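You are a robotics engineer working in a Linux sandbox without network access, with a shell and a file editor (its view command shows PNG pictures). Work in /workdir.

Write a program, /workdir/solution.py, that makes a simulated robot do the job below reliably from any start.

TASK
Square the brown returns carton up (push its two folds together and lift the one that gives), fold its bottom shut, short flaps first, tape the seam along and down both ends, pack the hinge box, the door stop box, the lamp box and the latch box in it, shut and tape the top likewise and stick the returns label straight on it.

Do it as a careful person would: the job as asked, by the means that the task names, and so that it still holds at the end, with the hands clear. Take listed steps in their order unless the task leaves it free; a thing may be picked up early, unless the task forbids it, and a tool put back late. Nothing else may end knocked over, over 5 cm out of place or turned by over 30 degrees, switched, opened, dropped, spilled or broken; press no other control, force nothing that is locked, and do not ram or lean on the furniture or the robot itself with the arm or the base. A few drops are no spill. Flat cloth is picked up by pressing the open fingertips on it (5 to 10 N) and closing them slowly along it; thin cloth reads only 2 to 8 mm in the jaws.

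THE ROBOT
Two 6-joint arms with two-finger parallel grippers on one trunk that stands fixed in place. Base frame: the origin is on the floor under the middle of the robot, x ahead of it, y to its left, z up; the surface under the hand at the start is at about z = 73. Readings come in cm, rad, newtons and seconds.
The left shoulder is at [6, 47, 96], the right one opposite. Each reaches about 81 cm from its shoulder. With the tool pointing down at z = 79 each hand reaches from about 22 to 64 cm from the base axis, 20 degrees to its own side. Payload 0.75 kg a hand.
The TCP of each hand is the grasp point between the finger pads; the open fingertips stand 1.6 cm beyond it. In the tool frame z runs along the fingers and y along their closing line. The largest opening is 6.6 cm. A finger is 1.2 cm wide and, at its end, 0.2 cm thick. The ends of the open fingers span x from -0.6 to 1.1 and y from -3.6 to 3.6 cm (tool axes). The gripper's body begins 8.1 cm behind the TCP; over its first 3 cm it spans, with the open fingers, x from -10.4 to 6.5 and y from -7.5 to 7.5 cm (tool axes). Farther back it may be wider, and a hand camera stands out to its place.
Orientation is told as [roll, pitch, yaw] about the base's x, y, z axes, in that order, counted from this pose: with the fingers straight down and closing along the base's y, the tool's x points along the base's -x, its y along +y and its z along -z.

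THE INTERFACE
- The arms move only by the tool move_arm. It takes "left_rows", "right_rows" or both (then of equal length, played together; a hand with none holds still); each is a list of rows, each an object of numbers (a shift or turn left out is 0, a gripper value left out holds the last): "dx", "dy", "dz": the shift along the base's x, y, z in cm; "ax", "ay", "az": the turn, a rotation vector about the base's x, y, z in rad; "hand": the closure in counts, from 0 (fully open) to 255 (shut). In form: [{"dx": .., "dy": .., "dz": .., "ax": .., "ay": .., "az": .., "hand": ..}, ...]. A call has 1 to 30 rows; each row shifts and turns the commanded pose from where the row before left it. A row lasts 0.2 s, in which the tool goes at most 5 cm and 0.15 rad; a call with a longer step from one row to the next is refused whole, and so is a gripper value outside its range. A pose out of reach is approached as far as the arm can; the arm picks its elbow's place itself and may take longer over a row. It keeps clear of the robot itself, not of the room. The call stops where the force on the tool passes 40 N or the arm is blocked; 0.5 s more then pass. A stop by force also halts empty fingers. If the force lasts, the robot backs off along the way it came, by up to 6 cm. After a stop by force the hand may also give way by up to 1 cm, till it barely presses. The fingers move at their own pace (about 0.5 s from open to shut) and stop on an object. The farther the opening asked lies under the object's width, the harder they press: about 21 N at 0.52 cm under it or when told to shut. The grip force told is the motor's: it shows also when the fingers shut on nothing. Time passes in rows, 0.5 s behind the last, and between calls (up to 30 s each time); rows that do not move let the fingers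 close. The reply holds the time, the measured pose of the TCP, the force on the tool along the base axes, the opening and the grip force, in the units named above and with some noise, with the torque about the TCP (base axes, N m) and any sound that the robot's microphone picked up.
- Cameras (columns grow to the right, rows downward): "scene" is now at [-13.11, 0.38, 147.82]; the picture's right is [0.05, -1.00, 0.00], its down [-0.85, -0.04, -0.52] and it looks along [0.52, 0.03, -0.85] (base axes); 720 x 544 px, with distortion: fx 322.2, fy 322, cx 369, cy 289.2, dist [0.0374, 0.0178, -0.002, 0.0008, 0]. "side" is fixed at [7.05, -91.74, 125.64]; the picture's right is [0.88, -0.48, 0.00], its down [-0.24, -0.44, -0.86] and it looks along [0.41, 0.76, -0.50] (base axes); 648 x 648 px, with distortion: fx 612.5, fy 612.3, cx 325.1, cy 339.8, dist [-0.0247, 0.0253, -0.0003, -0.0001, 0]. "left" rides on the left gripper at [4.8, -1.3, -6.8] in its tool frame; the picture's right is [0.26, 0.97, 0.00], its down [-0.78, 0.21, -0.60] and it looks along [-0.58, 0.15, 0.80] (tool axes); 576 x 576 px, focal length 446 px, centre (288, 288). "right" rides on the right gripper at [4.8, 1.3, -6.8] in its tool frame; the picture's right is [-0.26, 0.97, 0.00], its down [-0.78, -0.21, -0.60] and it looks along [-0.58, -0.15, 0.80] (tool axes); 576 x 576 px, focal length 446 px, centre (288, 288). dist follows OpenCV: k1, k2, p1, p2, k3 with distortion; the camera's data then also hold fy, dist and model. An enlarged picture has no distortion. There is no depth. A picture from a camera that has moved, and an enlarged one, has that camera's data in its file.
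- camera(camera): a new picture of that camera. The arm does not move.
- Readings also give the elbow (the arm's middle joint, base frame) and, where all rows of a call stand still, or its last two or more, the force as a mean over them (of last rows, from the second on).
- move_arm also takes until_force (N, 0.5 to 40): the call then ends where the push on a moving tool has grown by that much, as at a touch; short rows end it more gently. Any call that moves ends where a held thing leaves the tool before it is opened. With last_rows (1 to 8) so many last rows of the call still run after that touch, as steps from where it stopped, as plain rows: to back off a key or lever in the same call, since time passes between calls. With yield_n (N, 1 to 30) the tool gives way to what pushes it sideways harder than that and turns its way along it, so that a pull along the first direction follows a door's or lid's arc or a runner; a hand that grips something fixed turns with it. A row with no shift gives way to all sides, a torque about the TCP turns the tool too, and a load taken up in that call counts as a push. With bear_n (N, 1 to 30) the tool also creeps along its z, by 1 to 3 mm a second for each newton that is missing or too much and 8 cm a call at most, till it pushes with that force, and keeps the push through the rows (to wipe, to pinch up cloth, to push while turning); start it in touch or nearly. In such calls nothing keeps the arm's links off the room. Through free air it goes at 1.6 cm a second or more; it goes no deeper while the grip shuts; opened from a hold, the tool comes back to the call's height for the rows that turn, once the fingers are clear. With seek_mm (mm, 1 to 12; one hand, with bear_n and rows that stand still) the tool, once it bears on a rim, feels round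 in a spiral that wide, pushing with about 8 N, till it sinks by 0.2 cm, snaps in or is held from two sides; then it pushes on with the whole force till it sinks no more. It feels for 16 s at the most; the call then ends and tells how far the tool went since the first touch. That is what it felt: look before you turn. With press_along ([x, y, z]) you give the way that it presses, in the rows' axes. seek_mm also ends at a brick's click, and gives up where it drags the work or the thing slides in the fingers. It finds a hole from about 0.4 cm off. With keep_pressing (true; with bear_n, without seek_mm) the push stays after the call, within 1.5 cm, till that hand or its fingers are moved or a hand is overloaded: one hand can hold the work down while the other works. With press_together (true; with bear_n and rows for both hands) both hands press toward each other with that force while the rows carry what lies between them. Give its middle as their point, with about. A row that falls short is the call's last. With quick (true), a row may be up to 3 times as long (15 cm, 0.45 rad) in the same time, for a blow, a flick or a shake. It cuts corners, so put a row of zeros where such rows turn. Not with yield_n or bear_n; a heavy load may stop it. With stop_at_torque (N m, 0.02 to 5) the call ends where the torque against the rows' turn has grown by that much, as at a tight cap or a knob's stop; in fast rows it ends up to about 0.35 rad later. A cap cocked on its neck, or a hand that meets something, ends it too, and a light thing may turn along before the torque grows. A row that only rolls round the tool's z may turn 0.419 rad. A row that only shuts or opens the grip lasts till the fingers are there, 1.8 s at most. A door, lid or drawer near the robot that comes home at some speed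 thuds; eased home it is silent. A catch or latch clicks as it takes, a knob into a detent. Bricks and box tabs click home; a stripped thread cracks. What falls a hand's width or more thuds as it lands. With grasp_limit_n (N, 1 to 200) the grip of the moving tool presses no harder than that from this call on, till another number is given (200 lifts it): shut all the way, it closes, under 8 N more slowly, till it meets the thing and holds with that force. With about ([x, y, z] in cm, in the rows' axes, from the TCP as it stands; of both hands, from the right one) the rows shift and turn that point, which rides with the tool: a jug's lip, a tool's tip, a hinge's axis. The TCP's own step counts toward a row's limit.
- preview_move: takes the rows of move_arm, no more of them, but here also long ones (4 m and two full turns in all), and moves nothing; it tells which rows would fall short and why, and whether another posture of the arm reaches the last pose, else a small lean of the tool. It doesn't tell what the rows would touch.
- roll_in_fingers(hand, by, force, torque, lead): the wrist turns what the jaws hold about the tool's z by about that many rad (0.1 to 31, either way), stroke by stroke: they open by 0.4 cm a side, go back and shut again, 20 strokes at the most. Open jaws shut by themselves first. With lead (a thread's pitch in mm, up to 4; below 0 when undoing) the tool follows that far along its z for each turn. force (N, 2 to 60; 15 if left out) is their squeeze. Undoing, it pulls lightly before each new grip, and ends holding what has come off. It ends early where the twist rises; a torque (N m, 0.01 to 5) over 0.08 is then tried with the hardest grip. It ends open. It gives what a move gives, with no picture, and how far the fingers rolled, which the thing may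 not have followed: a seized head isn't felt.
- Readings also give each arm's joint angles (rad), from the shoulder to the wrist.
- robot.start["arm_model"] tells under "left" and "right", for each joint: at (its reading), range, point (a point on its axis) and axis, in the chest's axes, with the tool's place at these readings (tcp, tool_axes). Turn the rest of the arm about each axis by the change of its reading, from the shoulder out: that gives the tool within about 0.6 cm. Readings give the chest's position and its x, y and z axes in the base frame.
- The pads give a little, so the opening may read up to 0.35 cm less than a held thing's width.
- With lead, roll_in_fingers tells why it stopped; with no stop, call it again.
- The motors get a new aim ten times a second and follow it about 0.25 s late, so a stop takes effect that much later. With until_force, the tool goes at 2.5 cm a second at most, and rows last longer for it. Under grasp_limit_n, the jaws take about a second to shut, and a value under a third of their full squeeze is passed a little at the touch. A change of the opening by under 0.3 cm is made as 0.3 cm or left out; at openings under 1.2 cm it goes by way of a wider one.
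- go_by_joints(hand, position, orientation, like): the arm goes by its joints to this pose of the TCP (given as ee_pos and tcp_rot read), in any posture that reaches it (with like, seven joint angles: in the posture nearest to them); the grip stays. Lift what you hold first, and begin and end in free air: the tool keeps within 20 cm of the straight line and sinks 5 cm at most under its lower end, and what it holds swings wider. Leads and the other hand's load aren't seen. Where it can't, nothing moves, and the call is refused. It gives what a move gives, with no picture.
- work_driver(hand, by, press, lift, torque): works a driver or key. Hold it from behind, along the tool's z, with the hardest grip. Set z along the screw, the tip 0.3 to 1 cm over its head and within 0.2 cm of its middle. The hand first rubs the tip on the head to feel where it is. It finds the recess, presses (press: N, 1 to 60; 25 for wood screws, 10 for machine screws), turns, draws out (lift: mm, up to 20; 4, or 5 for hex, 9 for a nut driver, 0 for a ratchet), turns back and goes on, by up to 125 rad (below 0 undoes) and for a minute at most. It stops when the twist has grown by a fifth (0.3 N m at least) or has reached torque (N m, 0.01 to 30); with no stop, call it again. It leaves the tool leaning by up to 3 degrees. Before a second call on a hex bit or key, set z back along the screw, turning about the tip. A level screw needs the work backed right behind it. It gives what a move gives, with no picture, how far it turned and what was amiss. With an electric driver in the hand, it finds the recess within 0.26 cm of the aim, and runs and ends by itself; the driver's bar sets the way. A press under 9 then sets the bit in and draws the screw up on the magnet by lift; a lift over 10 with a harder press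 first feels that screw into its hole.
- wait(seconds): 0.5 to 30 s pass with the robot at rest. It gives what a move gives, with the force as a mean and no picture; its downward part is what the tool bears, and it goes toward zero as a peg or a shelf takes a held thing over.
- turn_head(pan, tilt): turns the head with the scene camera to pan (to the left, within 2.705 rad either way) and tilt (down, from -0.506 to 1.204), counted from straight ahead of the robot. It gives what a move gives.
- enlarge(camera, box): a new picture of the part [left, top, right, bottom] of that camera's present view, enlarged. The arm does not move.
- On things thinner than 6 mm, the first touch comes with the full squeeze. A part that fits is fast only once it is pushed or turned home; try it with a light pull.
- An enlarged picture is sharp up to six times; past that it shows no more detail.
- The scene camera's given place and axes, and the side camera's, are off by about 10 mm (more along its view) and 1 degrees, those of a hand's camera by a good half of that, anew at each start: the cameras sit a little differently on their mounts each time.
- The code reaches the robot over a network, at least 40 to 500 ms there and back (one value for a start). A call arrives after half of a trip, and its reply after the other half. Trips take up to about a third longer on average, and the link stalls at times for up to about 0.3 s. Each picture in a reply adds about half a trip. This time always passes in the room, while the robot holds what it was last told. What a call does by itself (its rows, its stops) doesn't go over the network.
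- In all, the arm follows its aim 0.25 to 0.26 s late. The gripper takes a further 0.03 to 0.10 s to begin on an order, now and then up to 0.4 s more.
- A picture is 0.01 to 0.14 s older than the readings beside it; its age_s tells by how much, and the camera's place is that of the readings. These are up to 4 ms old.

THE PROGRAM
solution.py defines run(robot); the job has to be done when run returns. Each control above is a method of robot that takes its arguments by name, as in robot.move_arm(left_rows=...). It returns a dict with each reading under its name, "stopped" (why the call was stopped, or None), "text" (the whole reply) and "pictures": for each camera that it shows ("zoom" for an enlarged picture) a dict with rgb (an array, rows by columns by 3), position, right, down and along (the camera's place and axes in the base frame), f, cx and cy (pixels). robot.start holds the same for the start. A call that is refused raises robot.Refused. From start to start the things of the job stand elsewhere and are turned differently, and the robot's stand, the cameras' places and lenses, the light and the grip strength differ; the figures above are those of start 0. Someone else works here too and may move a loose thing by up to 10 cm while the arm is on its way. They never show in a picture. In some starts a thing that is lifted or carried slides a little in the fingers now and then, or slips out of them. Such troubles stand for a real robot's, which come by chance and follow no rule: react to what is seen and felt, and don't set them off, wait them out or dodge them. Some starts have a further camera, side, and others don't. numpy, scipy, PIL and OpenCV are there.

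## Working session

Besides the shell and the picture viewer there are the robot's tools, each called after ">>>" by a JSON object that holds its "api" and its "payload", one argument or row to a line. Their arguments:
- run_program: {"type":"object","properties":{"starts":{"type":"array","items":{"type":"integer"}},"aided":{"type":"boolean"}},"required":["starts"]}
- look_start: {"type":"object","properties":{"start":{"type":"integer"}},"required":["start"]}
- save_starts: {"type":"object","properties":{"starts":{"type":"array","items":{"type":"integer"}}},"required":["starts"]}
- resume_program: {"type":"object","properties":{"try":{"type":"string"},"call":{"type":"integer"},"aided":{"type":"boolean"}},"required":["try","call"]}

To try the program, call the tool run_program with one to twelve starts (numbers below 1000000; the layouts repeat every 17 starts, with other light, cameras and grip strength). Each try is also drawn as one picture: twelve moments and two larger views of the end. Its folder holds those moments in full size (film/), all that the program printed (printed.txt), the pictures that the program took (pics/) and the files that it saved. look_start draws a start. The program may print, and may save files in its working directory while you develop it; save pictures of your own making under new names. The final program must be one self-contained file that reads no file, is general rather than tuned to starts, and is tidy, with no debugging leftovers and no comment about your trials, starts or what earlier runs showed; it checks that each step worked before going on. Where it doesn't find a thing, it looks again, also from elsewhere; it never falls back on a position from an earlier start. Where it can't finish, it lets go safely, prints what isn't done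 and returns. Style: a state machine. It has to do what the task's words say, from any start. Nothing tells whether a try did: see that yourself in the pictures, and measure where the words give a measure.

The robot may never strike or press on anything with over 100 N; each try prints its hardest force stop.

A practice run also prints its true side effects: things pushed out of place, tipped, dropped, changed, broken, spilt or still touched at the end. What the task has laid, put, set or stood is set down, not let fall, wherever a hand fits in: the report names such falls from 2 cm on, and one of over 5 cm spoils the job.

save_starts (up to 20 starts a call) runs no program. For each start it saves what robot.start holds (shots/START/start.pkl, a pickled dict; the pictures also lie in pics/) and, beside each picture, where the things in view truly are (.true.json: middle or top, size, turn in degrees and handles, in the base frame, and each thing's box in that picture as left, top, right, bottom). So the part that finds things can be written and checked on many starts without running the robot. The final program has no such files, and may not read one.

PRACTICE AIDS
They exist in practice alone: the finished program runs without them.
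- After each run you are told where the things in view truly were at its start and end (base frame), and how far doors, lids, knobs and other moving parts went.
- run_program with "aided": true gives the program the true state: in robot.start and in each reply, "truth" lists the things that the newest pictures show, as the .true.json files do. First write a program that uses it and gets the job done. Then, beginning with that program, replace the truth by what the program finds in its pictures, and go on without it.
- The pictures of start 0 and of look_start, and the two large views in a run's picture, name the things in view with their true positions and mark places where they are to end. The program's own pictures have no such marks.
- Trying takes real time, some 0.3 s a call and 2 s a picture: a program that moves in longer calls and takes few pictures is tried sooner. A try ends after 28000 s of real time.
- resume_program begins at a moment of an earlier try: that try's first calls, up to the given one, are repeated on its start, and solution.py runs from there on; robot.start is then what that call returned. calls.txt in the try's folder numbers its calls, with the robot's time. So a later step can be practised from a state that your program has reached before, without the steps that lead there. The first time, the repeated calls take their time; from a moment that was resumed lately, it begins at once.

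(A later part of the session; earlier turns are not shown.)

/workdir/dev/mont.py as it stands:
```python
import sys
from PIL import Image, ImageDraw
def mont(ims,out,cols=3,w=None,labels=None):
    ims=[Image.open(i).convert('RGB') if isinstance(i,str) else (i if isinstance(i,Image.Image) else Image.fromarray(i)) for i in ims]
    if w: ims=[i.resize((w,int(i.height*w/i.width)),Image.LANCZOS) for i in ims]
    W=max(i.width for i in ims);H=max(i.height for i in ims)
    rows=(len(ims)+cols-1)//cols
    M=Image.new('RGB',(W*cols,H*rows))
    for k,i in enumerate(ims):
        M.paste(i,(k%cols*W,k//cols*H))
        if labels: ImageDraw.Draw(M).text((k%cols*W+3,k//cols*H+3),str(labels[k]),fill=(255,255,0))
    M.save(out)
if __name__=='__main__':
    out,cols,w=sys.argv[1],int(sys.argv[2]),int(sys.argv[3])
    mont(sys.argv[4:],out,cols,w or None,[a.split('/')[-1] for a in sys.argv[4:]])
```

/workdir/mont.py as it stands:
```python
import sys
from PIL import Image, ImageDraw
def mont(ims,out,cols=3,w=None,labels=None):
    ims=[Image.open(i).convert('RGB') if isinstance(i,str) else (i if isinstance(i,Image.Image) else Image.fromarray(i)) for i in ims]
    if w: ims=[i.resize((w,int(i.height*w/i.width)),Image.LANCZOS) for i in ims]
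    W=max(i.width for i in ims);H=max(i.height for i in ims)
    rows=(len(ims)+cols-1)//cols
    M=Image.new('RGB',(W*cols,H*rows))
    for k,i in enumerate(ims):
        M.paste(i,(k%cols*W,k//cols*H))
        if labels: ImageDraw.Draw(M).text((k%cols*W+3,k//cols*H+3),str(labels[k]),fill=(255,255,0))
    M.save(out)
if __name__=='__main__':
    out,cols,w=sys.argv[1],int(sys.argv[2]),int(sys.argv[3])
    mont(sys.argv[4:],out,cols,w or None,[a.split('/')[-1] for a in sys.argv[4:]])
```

View /workdir/v/a.png

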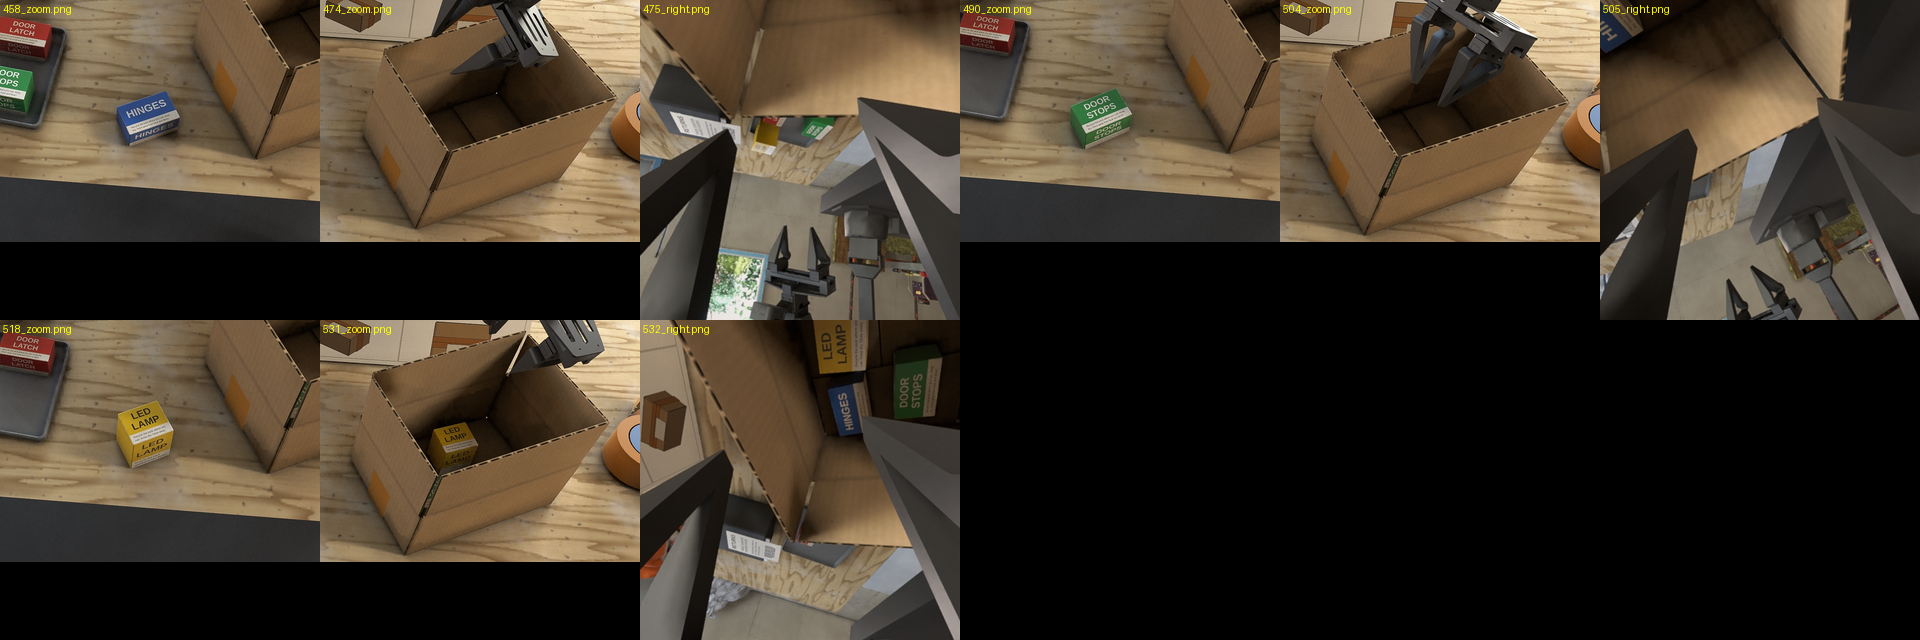

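```bash
cd /workdir && ls && ls src dev runs | head -120 && wc -l src/* dev/*.py
```

```text
dev
last.sh
logs.sh
mont.py
pics
runs
shots
solution.py
src
start0
v
dev:
cam.py
e1.py
e2.py
e2_turn2.py
f1.py
fit.py
g1.py
geo.py
lay.py
lib0.py
mk.py
mont.py
mx.py
p1.py
p2.py
p3.py
p4.py
p5.py
t1.py

runs:
002_start0
003_start0
004_start0
005_start0
006_start0
007_start0
008_start0
009_start0
010_start0
011_start0
012_start0
013_start0
014_start0
015_start15
016_start14
016_start15
017_start14
018_start14
019_start14
020_start14
021_start14
022_start14
023_start14
024_start14
025_start14
026_start14
027_start14
028_start14
029_start14
030_start14
031_start14
032_start14
033_start14
034_start14
035_start14
036_start14
037_start14
038_start14
039_start14
040_start14
041_start14
042_start14
043_start14
044_start14
045_start14
046_start14
047_start14
048_start14
049_start14
050_start14
051_start14
052_start14
053_start14
054_start14
055_start14
056_start14
057_start14
058_start14
059_start14
060_start14
061_start14
062_start14
063_start11
063_start13
063_start14
063_start2
063_start5
063_start8
064_start14
065_start14
066_start14
067_start14

src:
a_base.py
b_arms.py
z_dev.py
  313 src/a_base.py
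  213 src/b_arms.py
   40 src/z_dev.py
   29 dev/cam.py
   33 dev/e1.py
   33 dev/e2.py
   28 dev/e2_turn2.py
   25 dev/f1.py
   27 dev/fit.py
   22 dev/g1.py
   87 dev/geo.py
   19 dev/lay.py
  272 dev/lib0.py
   14 dev/mk.py
   15 dev/mont.py
    5 dev/mx.py
   17 dev/p1.py
   19 dev/p2.py
    6 dev/p3.py
   22 dev/p4.py
   33 dev/p5.py
    7 dev/t1.py
 1279 total
```

```bash
cd /workdir && cat src/a_base.py
```

```text
"""Set up, pack, tape and label a returns carton with two arms.

Lengths are in cm and forces in N. Joint angles are in rad, all other angles in degrees.
"""
import itertools
from dataclasses import dataclass, field, replace
from typing import NamedTuple

import cv2
import numpy as np
from scipy.optimize import least_squares
from scipy.spatial.transform import Rotation

X, Y, Z = np.eye(3)
LEFT, RIGHT = HANDS = ("left", "right")
BENCH = 73.0
OPEN, SHUT = 0, 255
JAW = 6.6


class Trouble(Exception):
    """A step did not go as planned; the state machine looks again and goes on from what it sees."""


# ---------------------------------------------------------------- geometry

def sin(a):
    return np.sin(np.radians(a))


def cos(a):
    return np.cos(np.radians(a))


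def wrap(a, period=360):
    return (a + period / 2) % period - period / 2


def norm(v):
    return np.linalg.norm(v, axis=-1)


def unit(v):
    return np.asarray(v, float) / norm(v)[..., None]


def heading(az):
    return np.stack([cos(az), sin(az), np.zeros_like(az, float)], -1)


def azimuth(v):
    return np.degrees(np.arctan2(v[..., 1], v[..., 0]))


def level(p, z=0.0):
    return np.array([p[0], p[1], z])


def exp(v):
    return Rotation.from_rotvec(v).as_matrix()


def log(R):
    return Rotation.from_matrix(R).as_rotvec()


def turn(axis, angle):
    return exp(np.radians(angle) * np.asarray(axis, float))


def axes(z, y):
    z = unit(z)
    y = unit(y - z * (y @ z))
    return np.stack([np.cross(y, z), y, z], 1)


def tool(az, tilt, roll=0):
    """Tool axes: pointing toward az, tilt off straight down; at roll 0 the jaws close level."""
    return axes(sin(tilt) * heading(az) - cos(tilt) * Z, heading(az + 90)) @ turn(Z, roll)


class Pose(NamedTuple):
    p: np.ndarray
    R: np.ndarray

    def at(self, local):
        return self.p + np.asarray(local, float) @ self.R.T

    def local(self, point):
        return (np.asarray(point, float) - self.p) @ self.R

    def shifted(self, by):
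        return Pose(self.p + by, self.R)

    def back(self, by):
        return self.shifted(-by * self.R[:, 2])

    def turned(self, axis, angle, about):
        R = turn(axis, angle)
        return Pose(about + R @ (self.p - about), R @ self.R)

    def toward(self, other, share):
        return Pose(self.p + share * (other.p - self.p), exp(share * log(other.R @ self.R.T)) @ self.R)

    def __matmul__(self, other):
        return Pose(self.at(other.p), self.R @ other.R)

    def inverse(self):
        return Pose(-self.p @ self.R, self.R.T)


def placing(local, point, R):
    """The pose with axes R whose local point lies at the given one."""
    return Pose(np.asarray(point, float) - R @ np.asarray(local, float), R)


def tip(point, R, side=0, opening=JAW):
    """The pose with the fingertips' middle, or with one fingertip, at a point."""
    return placing((0, side * opening / 2, 1.6), point, R)


# ---------------------------------------------------------------- arm model

SHOULDER = {LEFT: np.array([6, 47, 96.0]), RIGHT: np.array([6, -47, 96.0])}
MIRROR = {LEFT: np.array([-1, 1, 1, -1, 1, -1]), RIGHT: np.ones(6)}
LOWEST = np.array([-3.05, -1.81, 0.3, -3.02, -1.8, -3.02])
HIGHEST = np.array([3.05, 1.2, 3.05, 3.02, 2.16, 3.02])
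STIFFNESS = np.array([85, 270, 200, 55, 75, 22.0])
SAG = np.array([0, 2.7, 1.9, 10, 7.5, 0]) / 1000
FRICTION = np.array([4.3, 5.5, 8.5, 4, 3.2, 6.5]) / 1000
LOAD_FRICTION = np.array([0, 0.9, 0, 0, 0, 0]) / 1000
DOWN = np.diag([-1.0, 1, -1])


def spin(axis, angle):
    i, j = (axis + 1) % 3, (axis + 2) % 3
    R = np.zeros(np.shape(angle) + (3, 3))
    R[..., axis, axis] = 1
    R[..., i, i] = R[..., j, j] = np.cos(angle)
    R[..., j, i] = np.sin(angle)
    R[..., i, j] = -R[..., j, i]
    return R


def links(hand, q):
    """Elbow, wrist and the axes behind each joint, for one posture or many."""
    q = q * MIRROR[hand]
    frames = list(itertools.accumulate((spin(a, q[..., j]) for j, a in enumerate((2, 1, 1, 2, 1, 2))), np.matmul))
    elbow = SHOULDER[hand] + frames[1] @ np.array([6, 0, 30.0])
    return elbow, elbow + 30 * frames[2][..., 2], frames


def forward(hand, q):
    _, wrist, frames = links(hand, q)
    return Pose(wrist + 20 * frames[5][..., 2], frames[5])


def inverse(hand, pose):
    """Both postures for a pose, whatever the joints' ranges; none where it is too far."""
    w = pose.p - 20 * pose.R[:, 2] - SHOULDER[hand]
    d, upper = norm(w), np.hypot(6, 30)
    if not 2 < d < upper + 29.99:
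        return []
    bend = np.arctan2(6, 30)
    q1 = np.arctan2(w[1], w[0])
    q2 = np.arctan2(np.hypot(w[0], w[1]), w[2]) - np.arccos((upper ** 2 + d * d - 900) / (2 * upper * d)) - bend
    q3 = np.pi - np.arccos((upper ** 2 + 900 - d * d) / (60 * upper)) + bend
    M = (spin(2, q1) @ spin(1, q2 + q3)).T @ pose.R
    return [MIRROR[hand] * [q1, q2, q3, np.arctan2(s * M[1, 2], s * M[0, 2]), s * np.arccos(np.clip(M[2, 2], -1, 1)),
                            np.arctan2(s * M[2, 1], -s * M[2, 0])] for s in (1, -1)]


def joint_room(q):
    return np.minimum(q - LOWEST, HIGHEST - q).min(-1)


def nearest_posture(hand, pose, q):
    """The posture for a pose that the arm comes to from q without a jump."""
    options = [q + wrap(s - q, 2 * np.pi) for s in inverse(hand, pose)]
    return min(options, key=lambda s: abs(s - q).sum(), default=None)


def between(start, poses, step, twist):
    """The straight way through the poses, in short steps."""
    out = []
    for goal in poses:
        n = steps_needed(start, goal, step, twist)
        out += [start.toward(goal, (i + 1) / n) for i in range(n)]
        start = goal
    return out


def steps_needed(a, b, step, twist):
    return max(1, int(np.ceil(max(norm(b.p - a.p) / step, norm(log(b.R @ a.R.T)) / twist) - 1e-6)))


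def follow(hand, q, poses):
    """The postures along the straight way through the poses; None where it leaves the arm's reach."""
    out = [q]
    for pose in between(forward(hand, q), poses, 2, 0.08):
        out.append(nearest_posture(hand, pose, out[-1]))
        if out[-1] is None:
            return None
    return np.array(out)


def joint_torques(hand, q, point, force):
    elbow, wrist, frames = links(hand, q)
    origins = np.array([SHOULDER[hand]] * 2 + [elbow] + [wrist] * 3)
    directions = np.array([R[:, a] for R, a in zip(frames, (2, 1, 1, 2, 1, 2))]) * MIRROR[hand][:, None]
    return np.cross(directions, (point - origins) / 100) @ force


def weight_torques(hand, q):
    elbow, wrist, frames = links(hand, q)
    index = np.arange(6)
    return (joint_torques(hand, q, wrist + frames[5] @ [-1.5, 0, 10], -10 * Z)
            + joint_torques(hand, q, (elbow + wrist) / 2, -8 * Z) * (index < 3)
            + joint_torques(hand, q, (elbow + SHOULDER[hand]) / 2, -6 * Z) * (index < 2))


# ---------------------------------------------------------------- keeping clear

class Block(NamedTuple):
    pose: Pose
    half: np.ndarray


def block(centre, size, az=0.0):
    return Block(Pose(np.asarray(centre, float), turn(Z, az)), np.asarray(size, float) / 2)


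FURNITURE = [block((60, 0, BENCH - 10), (120, 240, 20)), block((-3, 0, 73.3), (40, 124, 20)),
             Block(placing((-5, 0, -25), (59, -20, BENCH), turn(Y, 15)), np.array([5, 30, 25.0]))]


def hand_balls(hand, opening):
    """Balls (x, y, z, radius) round the gripper in the tool frame."""
    y = opening / 2
    balls = [(x, s * (y + dy), z, r) for s in (1, -1) for x, dy, z, r in (
        (0.1, 0.1, 1.1, 0.6), (0, 0.4, -0.6, 1.1), (0, 0.8, -2.8, 1.7), (0, 1.3, -5.6, 2.3))]
    balls += [(x, y, -9.4, 1.9) for x in (-1.9, 1.3) for y in (-5.9, -3, 0, 3, 5.9)]
    balls += [(5.2, 1.4 if hand == RIGHT else -1.4, -7.9, 1.7), (-8.8, 0, -12, 3.3), (-5, 0, -12.5, 2.5)]
    balls += [(0, 0, z, 3.8) for z in (-13.5, -17, -21)]
    return np.array(balls)


def arm_balls(hand, q, carried):
    """Centres and radii of the balls round an arm, for one posture or many."""
    elbow, wrist, frames = links(hand, q)
    R = frames[5]
    centres = (wrist + 20 * R[..., 2])[..., None, :] + carried[:, :3] @ np.swapaxes(R, -1, -2)
    share = np.linspace(0, 0.85, 6)[:, None]
    fore = elbow[..., None, :] + share * (wrist - elbow)[..., None, :]
    upper = elbow[..., None, :] + share[1:4] * (SHOULDER[hand] - elbow)[..., None, :]
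    return np.concatenate([centres, fore, upper], -2), np.r_[carried[:, 3], [3.6] * 9]


class Space:
    """What one arm has to keep clear of."""

    def __init__(self, hand, carried, blocks, other=None):
        self.hand, self.carried, self.other = hand, carried, other
        self.origins = np.array([b.pose.p for b in blocks])
        self.axes = np.array([b.pose.R for b in blocks])
        self.halves = np.array([b.half for b in blocks])

    def gaps(self, q):
        """The balls' centres, and the gap from each ball to each obstacle."""
        centres, radii = arm_balls(self.hand, q, self.carried)
        out = abs(np.einsum("...bi,bij->...bj", centres[..., None, :] - self.origins, self.axes)) - self.halves
        gaps = norm(np.maximum(out, 0)) + np.minimum(out.max(-1), 0)
        if self.other is not None:
            apart = (norm(centres[..., None, :] - self.other[0]) - self.other[1]).min(-1)
            gaps = np.concatenate([gaps, apart[..., None]], -1)
        return centres, gaps - radii[:, None]

    def room(self, q):
        return self.gaps(q)[1].min()

    def path(self, start, goal, rng, margin=2.5):
        """Postures to pass on straight joint moves from start to goal, or None."""
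        ends = [self.gaps(start), self.gaps(goal)]

        def free(a, b):
            q = np.linspace(a, b, int(abs(b - a) @ [30, 30, 25, 10, 12, 8]) + 3)
            for part in (q[::5], q):
                centres, gaps = self.gaps(part)
                need = np.minimum(*(g + 0.2 * norm(centres - c)[..., None] - 0.6 for c, g in ends))
                if (gaps < np.minimum(need, margin)).any():
                    return False
            return True

        def length(*way):
            return sum(norm((b - a) * [3, 3, 2, 1, 1, 0.7]) for a, b in zip(way, way[1:]))

        if free(start, goal):
            return [goal]
        firsts, lasts = [], []
        for spread in (0.15, 0.3, 0.5, 0.8):
            vias = start + rng.uniform(-0.1, 1.1, (120, 1)) * (goal - start)
            vias += spread * (rng.normal(size=vias.shape) * [0.7, 0.5, 0.7, 1, 1, 1] - [0, 0.5, 0, 0, 0, 0])
            for via in sorted(vias[joint_room(vias) > 0.1], key=lambda v: length(start, v, goal)):
                first, last = free(start, via), free(via, goal)
                if first and last:
                    return [via, goal]
                firsts += [via] * first
                lasts += [via] * last
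            pairs = sorted(itertools.product(firsts, lasts), key=lambda ab: length(start, *ab, goal))
            for a, b in pairs[:150]:
                if free(a, b):
                    return [a, b, goal]
        return None
```

```bash
cd /workdir && cat src/b_arms.py src/z_dev.py dev/mx.py last.sh
```

```text
# ---------------------------------------------------------------- the arms

class Push(NamedTuple):
    """A pose at which the hand also pushes with a force, at the TCP or at another point."""
    pose: Pose
    force: np.ndarray = np.zeros(3)
    point: np.ndarray = None


class Arms:
    """Moves the soft arms, making up for their sag and friction, and keeps their readings."""

    def __init__(self, robot):
        self.robot, self.reply = robot, robot.start
        self.rng = np.random.default_rng(0)
        self.aim = {h: self.pose(h) for h in HANDS}
        self.goal = {h: Push(self.pose(h)) for h in HANDS}
        self.drift = {h: np.zeros(6) for h in HANDS}
        self.bias = {h: np.zeros(3) for h in HANDS}
        self.load = {h: np.zeros((0, 4)) for h in HANDS}
        self.sounds = ""

    def pose(self, hand):
        R = Rotation.from_euler("xyz", self.reply[hand + "_tcp_rot"]).as_matrix() @ DOWN
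        return Pose(np.array(self.reply[hand + "_ee_pos"], float), R)

    def posture(self, hand):
        return np.delete(np.array(self.reply[hand + "_joint angles"], float), 2)

    def opening(self, hand):
        return self.reply[hand + "_gripper_width"]

    def force(self, hand):
        return np.array(self.reply[hand + "_force"], float)

    def carried(self, hand):
        return np.vstack([hand_balls(hand, self.opening(hand)), self.load[hand]])

    def balls(self, hand):
        return arm_balls(hand, self.posture(hand), self.carried(hand))

    def space(self, hand, blocks, alone=False):
        other = None if alone else self.balls(LEFT if hand == RIGHT else RIGHT)
        return Space(hand, self.carried(hand), FURNITURE + list(blocks), other)

    def call(self, name, **arguments):
        try:
            self.reply = getattr(self.robot, name)(**arguments)
        except self.robot.Refused as refusal:
            raise Trouble(f"{name} was refused: {refusal}")
        self.sounds += " ".join(line for line in self.reply["text"].splitlines() if line.startswith("heard"))
        return self.reply["stopped"] or ("out of reach" if "out of reach" in self.reply["text"] else None)

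    def heard(self):
        """The sounds since this was last asked."""
        sounds, self.sounds = self.sounds, ""
        return sounds

    def take_stock(self, hand):
        """Starts afresh from where the hand stands, after a move that the robot ended or steered."""
        self.aim[hand], self.goal[hand] = self.pose(hand), Push(self.pose(hand))
        self.bias[hand] = np.zeros(3)

    def commanded(self, hand, q, drift, push):
        """The posture to command so that the arm stands at q, having moved that way, and pushes."""
        weight = weight_torques(hand, q)
        point = push.pose.p if push.point is None else push.point
        return (q - SAG * weight + drift * (FRICTION + LOAD_FRICTION * abs(weight))
                + joint_torques(hand, q, point, push.force) / STIFFNESS)

    def commands(self, hand, pushes):
        q = nearest_posture(hand, self.goal[hand].pose, self.posture(hand))
        q, drift, out = self.posture(hand) if q is None else q, self.drift[hand], []
        for push in pushes:
            last, q = q, nearest_posture(hand, push.pose, q)
            if q is None or joint_room(q) < -0.03 and abs(q[4]) > 0.35:
                raise Trouble(f"the {hand} arm can't reach {push.pose.p.round()}")
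            drift = np.clip(drift + (q - last) / 0.003, -1, 1)
            command = self.commanded(hand, q, drift, push)
            command[2] = max(command[2], 0.3)
            out.append(forward(hand, command).shifted(self.bias[hand]))
        return out, drift

    def move(self, left=None, right=None, step=2.0, twist=0.09, grip=None, rest=0, **options):
        """Moves the hands in step along straight ways through poses or pushes; tells why it ended early."""
        ways = {h: [w] if isinstance(w, tuple) else list(w) for h, w in zip(HANDS, (left, right)) if w is not None}
        count = max(map(len, ways.values()))
        last, fine = {h: self.goal[h] for h in ways}, {h: [] for h in ways}
        for i in range(count):
            goals = {h: w[min(i, len(w) - 1)] for h, w in ways.items()}
            goals = {h: g if isinstance(g, Push) else Push(g) for h, g in goals.items()}
            n = max(max(steps_needed(last[h].pose, g.pose, step, twist), int(norm(g.force - last[h].force) / 4))
                    for h, g in goals.items())
            for h, g in goals.items():
                for share in np.arange(1, n + 1) / n:
                    pose = last[h].pose.toward(g.pose, share)
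                    point = None if g.point is None else pose.at(g.pose.local(g.point))
                    fine[h].append(Push(pose, last[h].force + share * (g.force - last[h].force), point))
            last = goals
        planned = {h: self.commands(h, fine[h] + fine[h][-1:] * rest) for h in ways}
        for h in ways:
            self.goal[h], self.drift[h] = last[h], planned[h][1]
        return self.send({h: planned[h][0] for h in ways}, grip or {}, options)

    def send(self, aims, grip, options):
        rows = {h: [] for h in aims}
        for i in range(len(next(iter(aims.values())))):
            n = max(steps_needed(self.aim[h], aims[h][i], 4.5, 0.14) for h in aims)
            for h in aims:
                old, self.aim[h] = self.aim[h], aims[h][i]
                values = np.r_[self.aim[h].p - old.p, log(self.aim[h].R @ old.R.T)] / n
                rows[h] += [row(values, grip.get(h))] * n
        for i in range(0, len(rows[h]), 30):
            stop = self.call("move_arm", **{h + "_rows": r[i:i + 30] for h, r in rows.items()}, **options)
            if stop or "bear_n" in options:
                for h in aims:
                    self.take_stock(h)
            if stop:
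                return stop
        return None

    def glide(self, left=None, right=None, **options):
        """Like move, for ways on which nothing should stop the hands."""
        stop = self.move(left, right, **options)
        if stop:
            raise Trouble(f"a move ended early: {stop}")

    def error(self, hand):
        return self.goal[hand].pose.p - self.pose(hand).p

    def settle(self, *hands, tolerance=0.25, tries=2, limit=2.0, free=None):
        """Corrects what is left between the hands and their goals, except along the free direction."""
        for _ in range(tries):
            off = {h: self.error(h) if free is None else self.error(h) - free * (self.error(h) @ free) for h in hands}
            off = {h: e for h, e in off.items() if norm(e) > tolerance}
            if not off:
                break
            for h, e in off.items():
                bias = self.bias[h] + e
                self.bias[h] = bias * min(1, limit / norm(bias))
            self.glide(**{h: self.goal[h] for h in off})

    def reach(self, left=None, right=None, tolerance=0.25, **options):
        self.glide(left, right, **options)
        self.settle(*(h for h, way in zip(HANDS, (left, right)) if way is not None), tolerance=tolerance)

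    def grip(self, hand, closure, rows=1, limit=None):
        self.call("move_arm", **{hand + "_rows": [{"hand": int(closure)}] * rows},
                  **({} if limit is None else {"grasp_limit_n": limit}))
        return self.opening(hand)

    def wait(self, seconds=0.5):
        self.call("wait", seconds=seconds)

    def best_posture(self, hand, poses):
        """The posture at the first pose from which the rest are followed best, and its worth."""
        best = None, -np.inf
        for q in inverse(hand, poses[0]):
            way = follow(hand, q, poses[1:])
            if way is not None and joint_room(way).min() > 0:
                jump = abs(np.diff(way, axis=0)).max(initial=0)
                worth = min(joint_room(way).min(), 0.4) - 0.3 * max(jump - 0.3, 0)
                best = max(best, (q, worth - 0.02 * abs(q - self.posture(hand)).sum()), key=lambda b: b[1])
        return best

    def travel(self, hand, poses, blocks, gently=False):
        """Takes a hand round the blocks to the first pose, in a posture that suits the later ones."""
        poses = [poses] if isinstance(poses, Pose) else poses
        goal = self.best_posture(hand, poses)[0]
        if goal is None:
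            raise Trouble(f"the {hand} arm has no posture for {poses[0].p.round()}")
        path = self.space(hand, blocks).path(self.posture(hand), goal, self.rng)
        if path is None:
            raise Trouble(f"the {hand} arm has no free way to {poses[0].p.round()}")
        self.bias[hand] = np.zeros(3)
        for start, end in zip([self.posture(hand)] + path, path):
            way = np.linspace(start, end, int(abs(end - start).max() / 0.1) + 2)
            if gently and abs(way[:, 4]).min() > 0.3:
                self.glide(**{hand: [forward(hand, q) for q in way[1:]]}, step=4, twist=0.12)
                continue
            for q in np.linspace(start, end, int(abs(end - start).max() / (0.6 if gently else 1.3)) + 2)[1:]:
                self.swing(hand, q)

    def swing(self, hand, q):
        self.drift[hand] = np.clip((q - self.posture(hand)) / 0.02, -1, 1)
        self.goal[hand] = Push(forward(hand, q))
        command = np.clip(self.commanded(hand, q, self.drift[hand], self.goal[hand]), LOWEST, HIGHEST)
        aim = forward(hand, command)
        stop = self.call("go_by_joints", hand=hand, position=aim.p.tolist(), like=np.insert(command, 2, 0).tolist(),
                         orientation=Rotation.from_matrix(aim.R @ DOWN).as_euler("xyz").tolist())
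        self.aim[hand] = aim
        if stop:
            self.take_stock(hand)
            raise Trouble(f"the {hand} arm was stopped on its way: {stop}")

    def carry_between(self, centre, steps, force):
        """Both hands press toward each other while the point between them makes the steps."""
        for i in range(0, len(steps), 30):
            rows, before = [row(s) for s in steps[i:i + 30]], self.pose(RIGHT)
            stop = self.call("move_arm", left_rows=rows, right_rows=rows, bear_n=force, press_together=True,
                             about=(centre - before.p).tolist())
            centre = self.pose(RIGHT).at(before.local(centre))
            for hand in HANDS:
                self.take_stock(hand)
            if stop:
                raise Trouble(f"the carry ended early: {stop}")


def row(values, closure=None):
    out = dict(zip(("dx", "dy", "dz", "ax", "ay", "az"), map(float, values)))
    return out if closure is None else {**out, "hand": int(closure)}


# ================================================================ dev only
import pickle, builtins, traceback, warnings
warnings.filterwarnings('ignore')
np.set_printoptions(precision=1,suppress=True,linewidth=220)
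_log=open('log.txt','w')
def print(*a,**k):
    _log.write(' '.join(map(str,a))+'\n'); _log.flush()
class Spy:
    "counts calls, keeps the newest truth, stores pictures' truth"
    def __init__(s,robot):
        s.robot=robot; s.Refused=robot.Refused; s.start=robot.start; s.T={}; s.last={}; s.n=globals().get('CALL0',0); s.t=robot.start.get('t',0); s.note(robot.start); s.shots=[]; s.tag=''
    def note(s,r):
        s.t=r.get('t',s.t)
        if r.get('truth') and r.get('pictures'):
            s.last={t['name'].replace('brown returns carton','C'):t for t in r['truth']}; s.T.update(s.last)
    def __getattr__(s,name):
        def f(**k):
            s.n+=1; r=getattr(s.robot,name)(**k); s.note(r)
            ex=[l for l in r['text'].split('\n') if l and not l.startswith(('t:','left_','right_','chest','head ','head:','left joints','right joints','stops so far','hardest press'))] if name not in('camera','enlarge') else []
            if ex: print(f'   ! {s.n} {s.t}',str(ex)[:230])
            return r
        return f
def st(a,h,tag=''):
    print(f'  {tag} n={a.robot.n} t={a.robot.t} {h[0]} p{a.pose(h).p} err{a.error(h)} rot{np.degrees(log(a.goal[h].pose.R@a.pose(h).R.T))} F{a.force(h)} w{a.opening(h)} q{a.posture(h)}')
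def tr(T,names=('C',)):
    out=[]
    for n,t in T.items():
        if not any(k in n for k in names): continue
        if 'moves' in t: out.append(''.join(w[0].upper() if i==0 else w[0] for i,w in enumerate(n[2:].split()[:2]))+f":{t['now']:.0f}")
        elif 'inside' not in n: out.append(f"{n}:{t['centre']} y{t['yaw']} t{t['tilt']} z{t['foot_top_z']} {t.get('handles','')}")
    print('   T',' '.join(sorted(out)))
def _proj(c,P):
    P=np.asarray(P,float)-c['position']; return np.array([c['f']*(P@c['right'])/(P@c['along'])+c['cx'],c['f']*(P@c['down'])/(P@c['along'])+c['cy']])
def snap(robot,P,rad=20,cam='side',names=('C',)):
    if not hasattr(Spy,'cams'): Spy.cams={}
    if cam not in Spy.cams: Spy.cams[cam]=robot.start.get('pictures',{}).get(cam) or robot.camera(camera=cam)['pictures'][cam]
    c=Spy.cams[cam]; uv=_proj(c,P); s=c['f']*rad/np.linalg.norm(np.array(P)-c['position']); H,W=c['rgb'].shape[:2]
    r=robot.enlarge(camera=cam,box=[int(max(0,uv[0]-s)),int(max(0,uv[1]-s)),int(min(W,uv[0]+s)),int(min(H,uv[1]+s))]); tr(robot.last,names); return r
# mx.py [CALL]: solution.py = src/a,b,(c) + z_dev + dev/e2.py
import sys,glob
s=''.join(open(f).read() for f in sorted(glob.glob('/workdir/src/[abc]_*.py')))+open('/workdir/src/z_dev.py').read()
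if len(sys.argv)>1: s+=f'CALL0={sys.argv[1]}\n'
open('/workdir/solution.py','w').write(s+open('/workdir/dev/e2.py').read()); compile(open('/workdir/solution.py').read(),'s','exec')
#!/bin/bash
# last.sh [cols] [width]: print log of the newest run and montage its pictures
D=${D:-$(ls -d runs/* | tail -1)}; echo $D; date
[ -z "$Q" ] && cut -c1-${W:-200} $(find $D -name log.txt)
python3 -c "import cv2,numpy;cv2.imwrite(\"v/a.png\",numpy.zeros((8,8,3),numpy.uint8))"
F=$(ls $D/pics/*.png | grep "${G:-zoom}"); [ -n "$F" ] && python3 mont.py v/a.png ${1:-4} ${2:-480} $F
```

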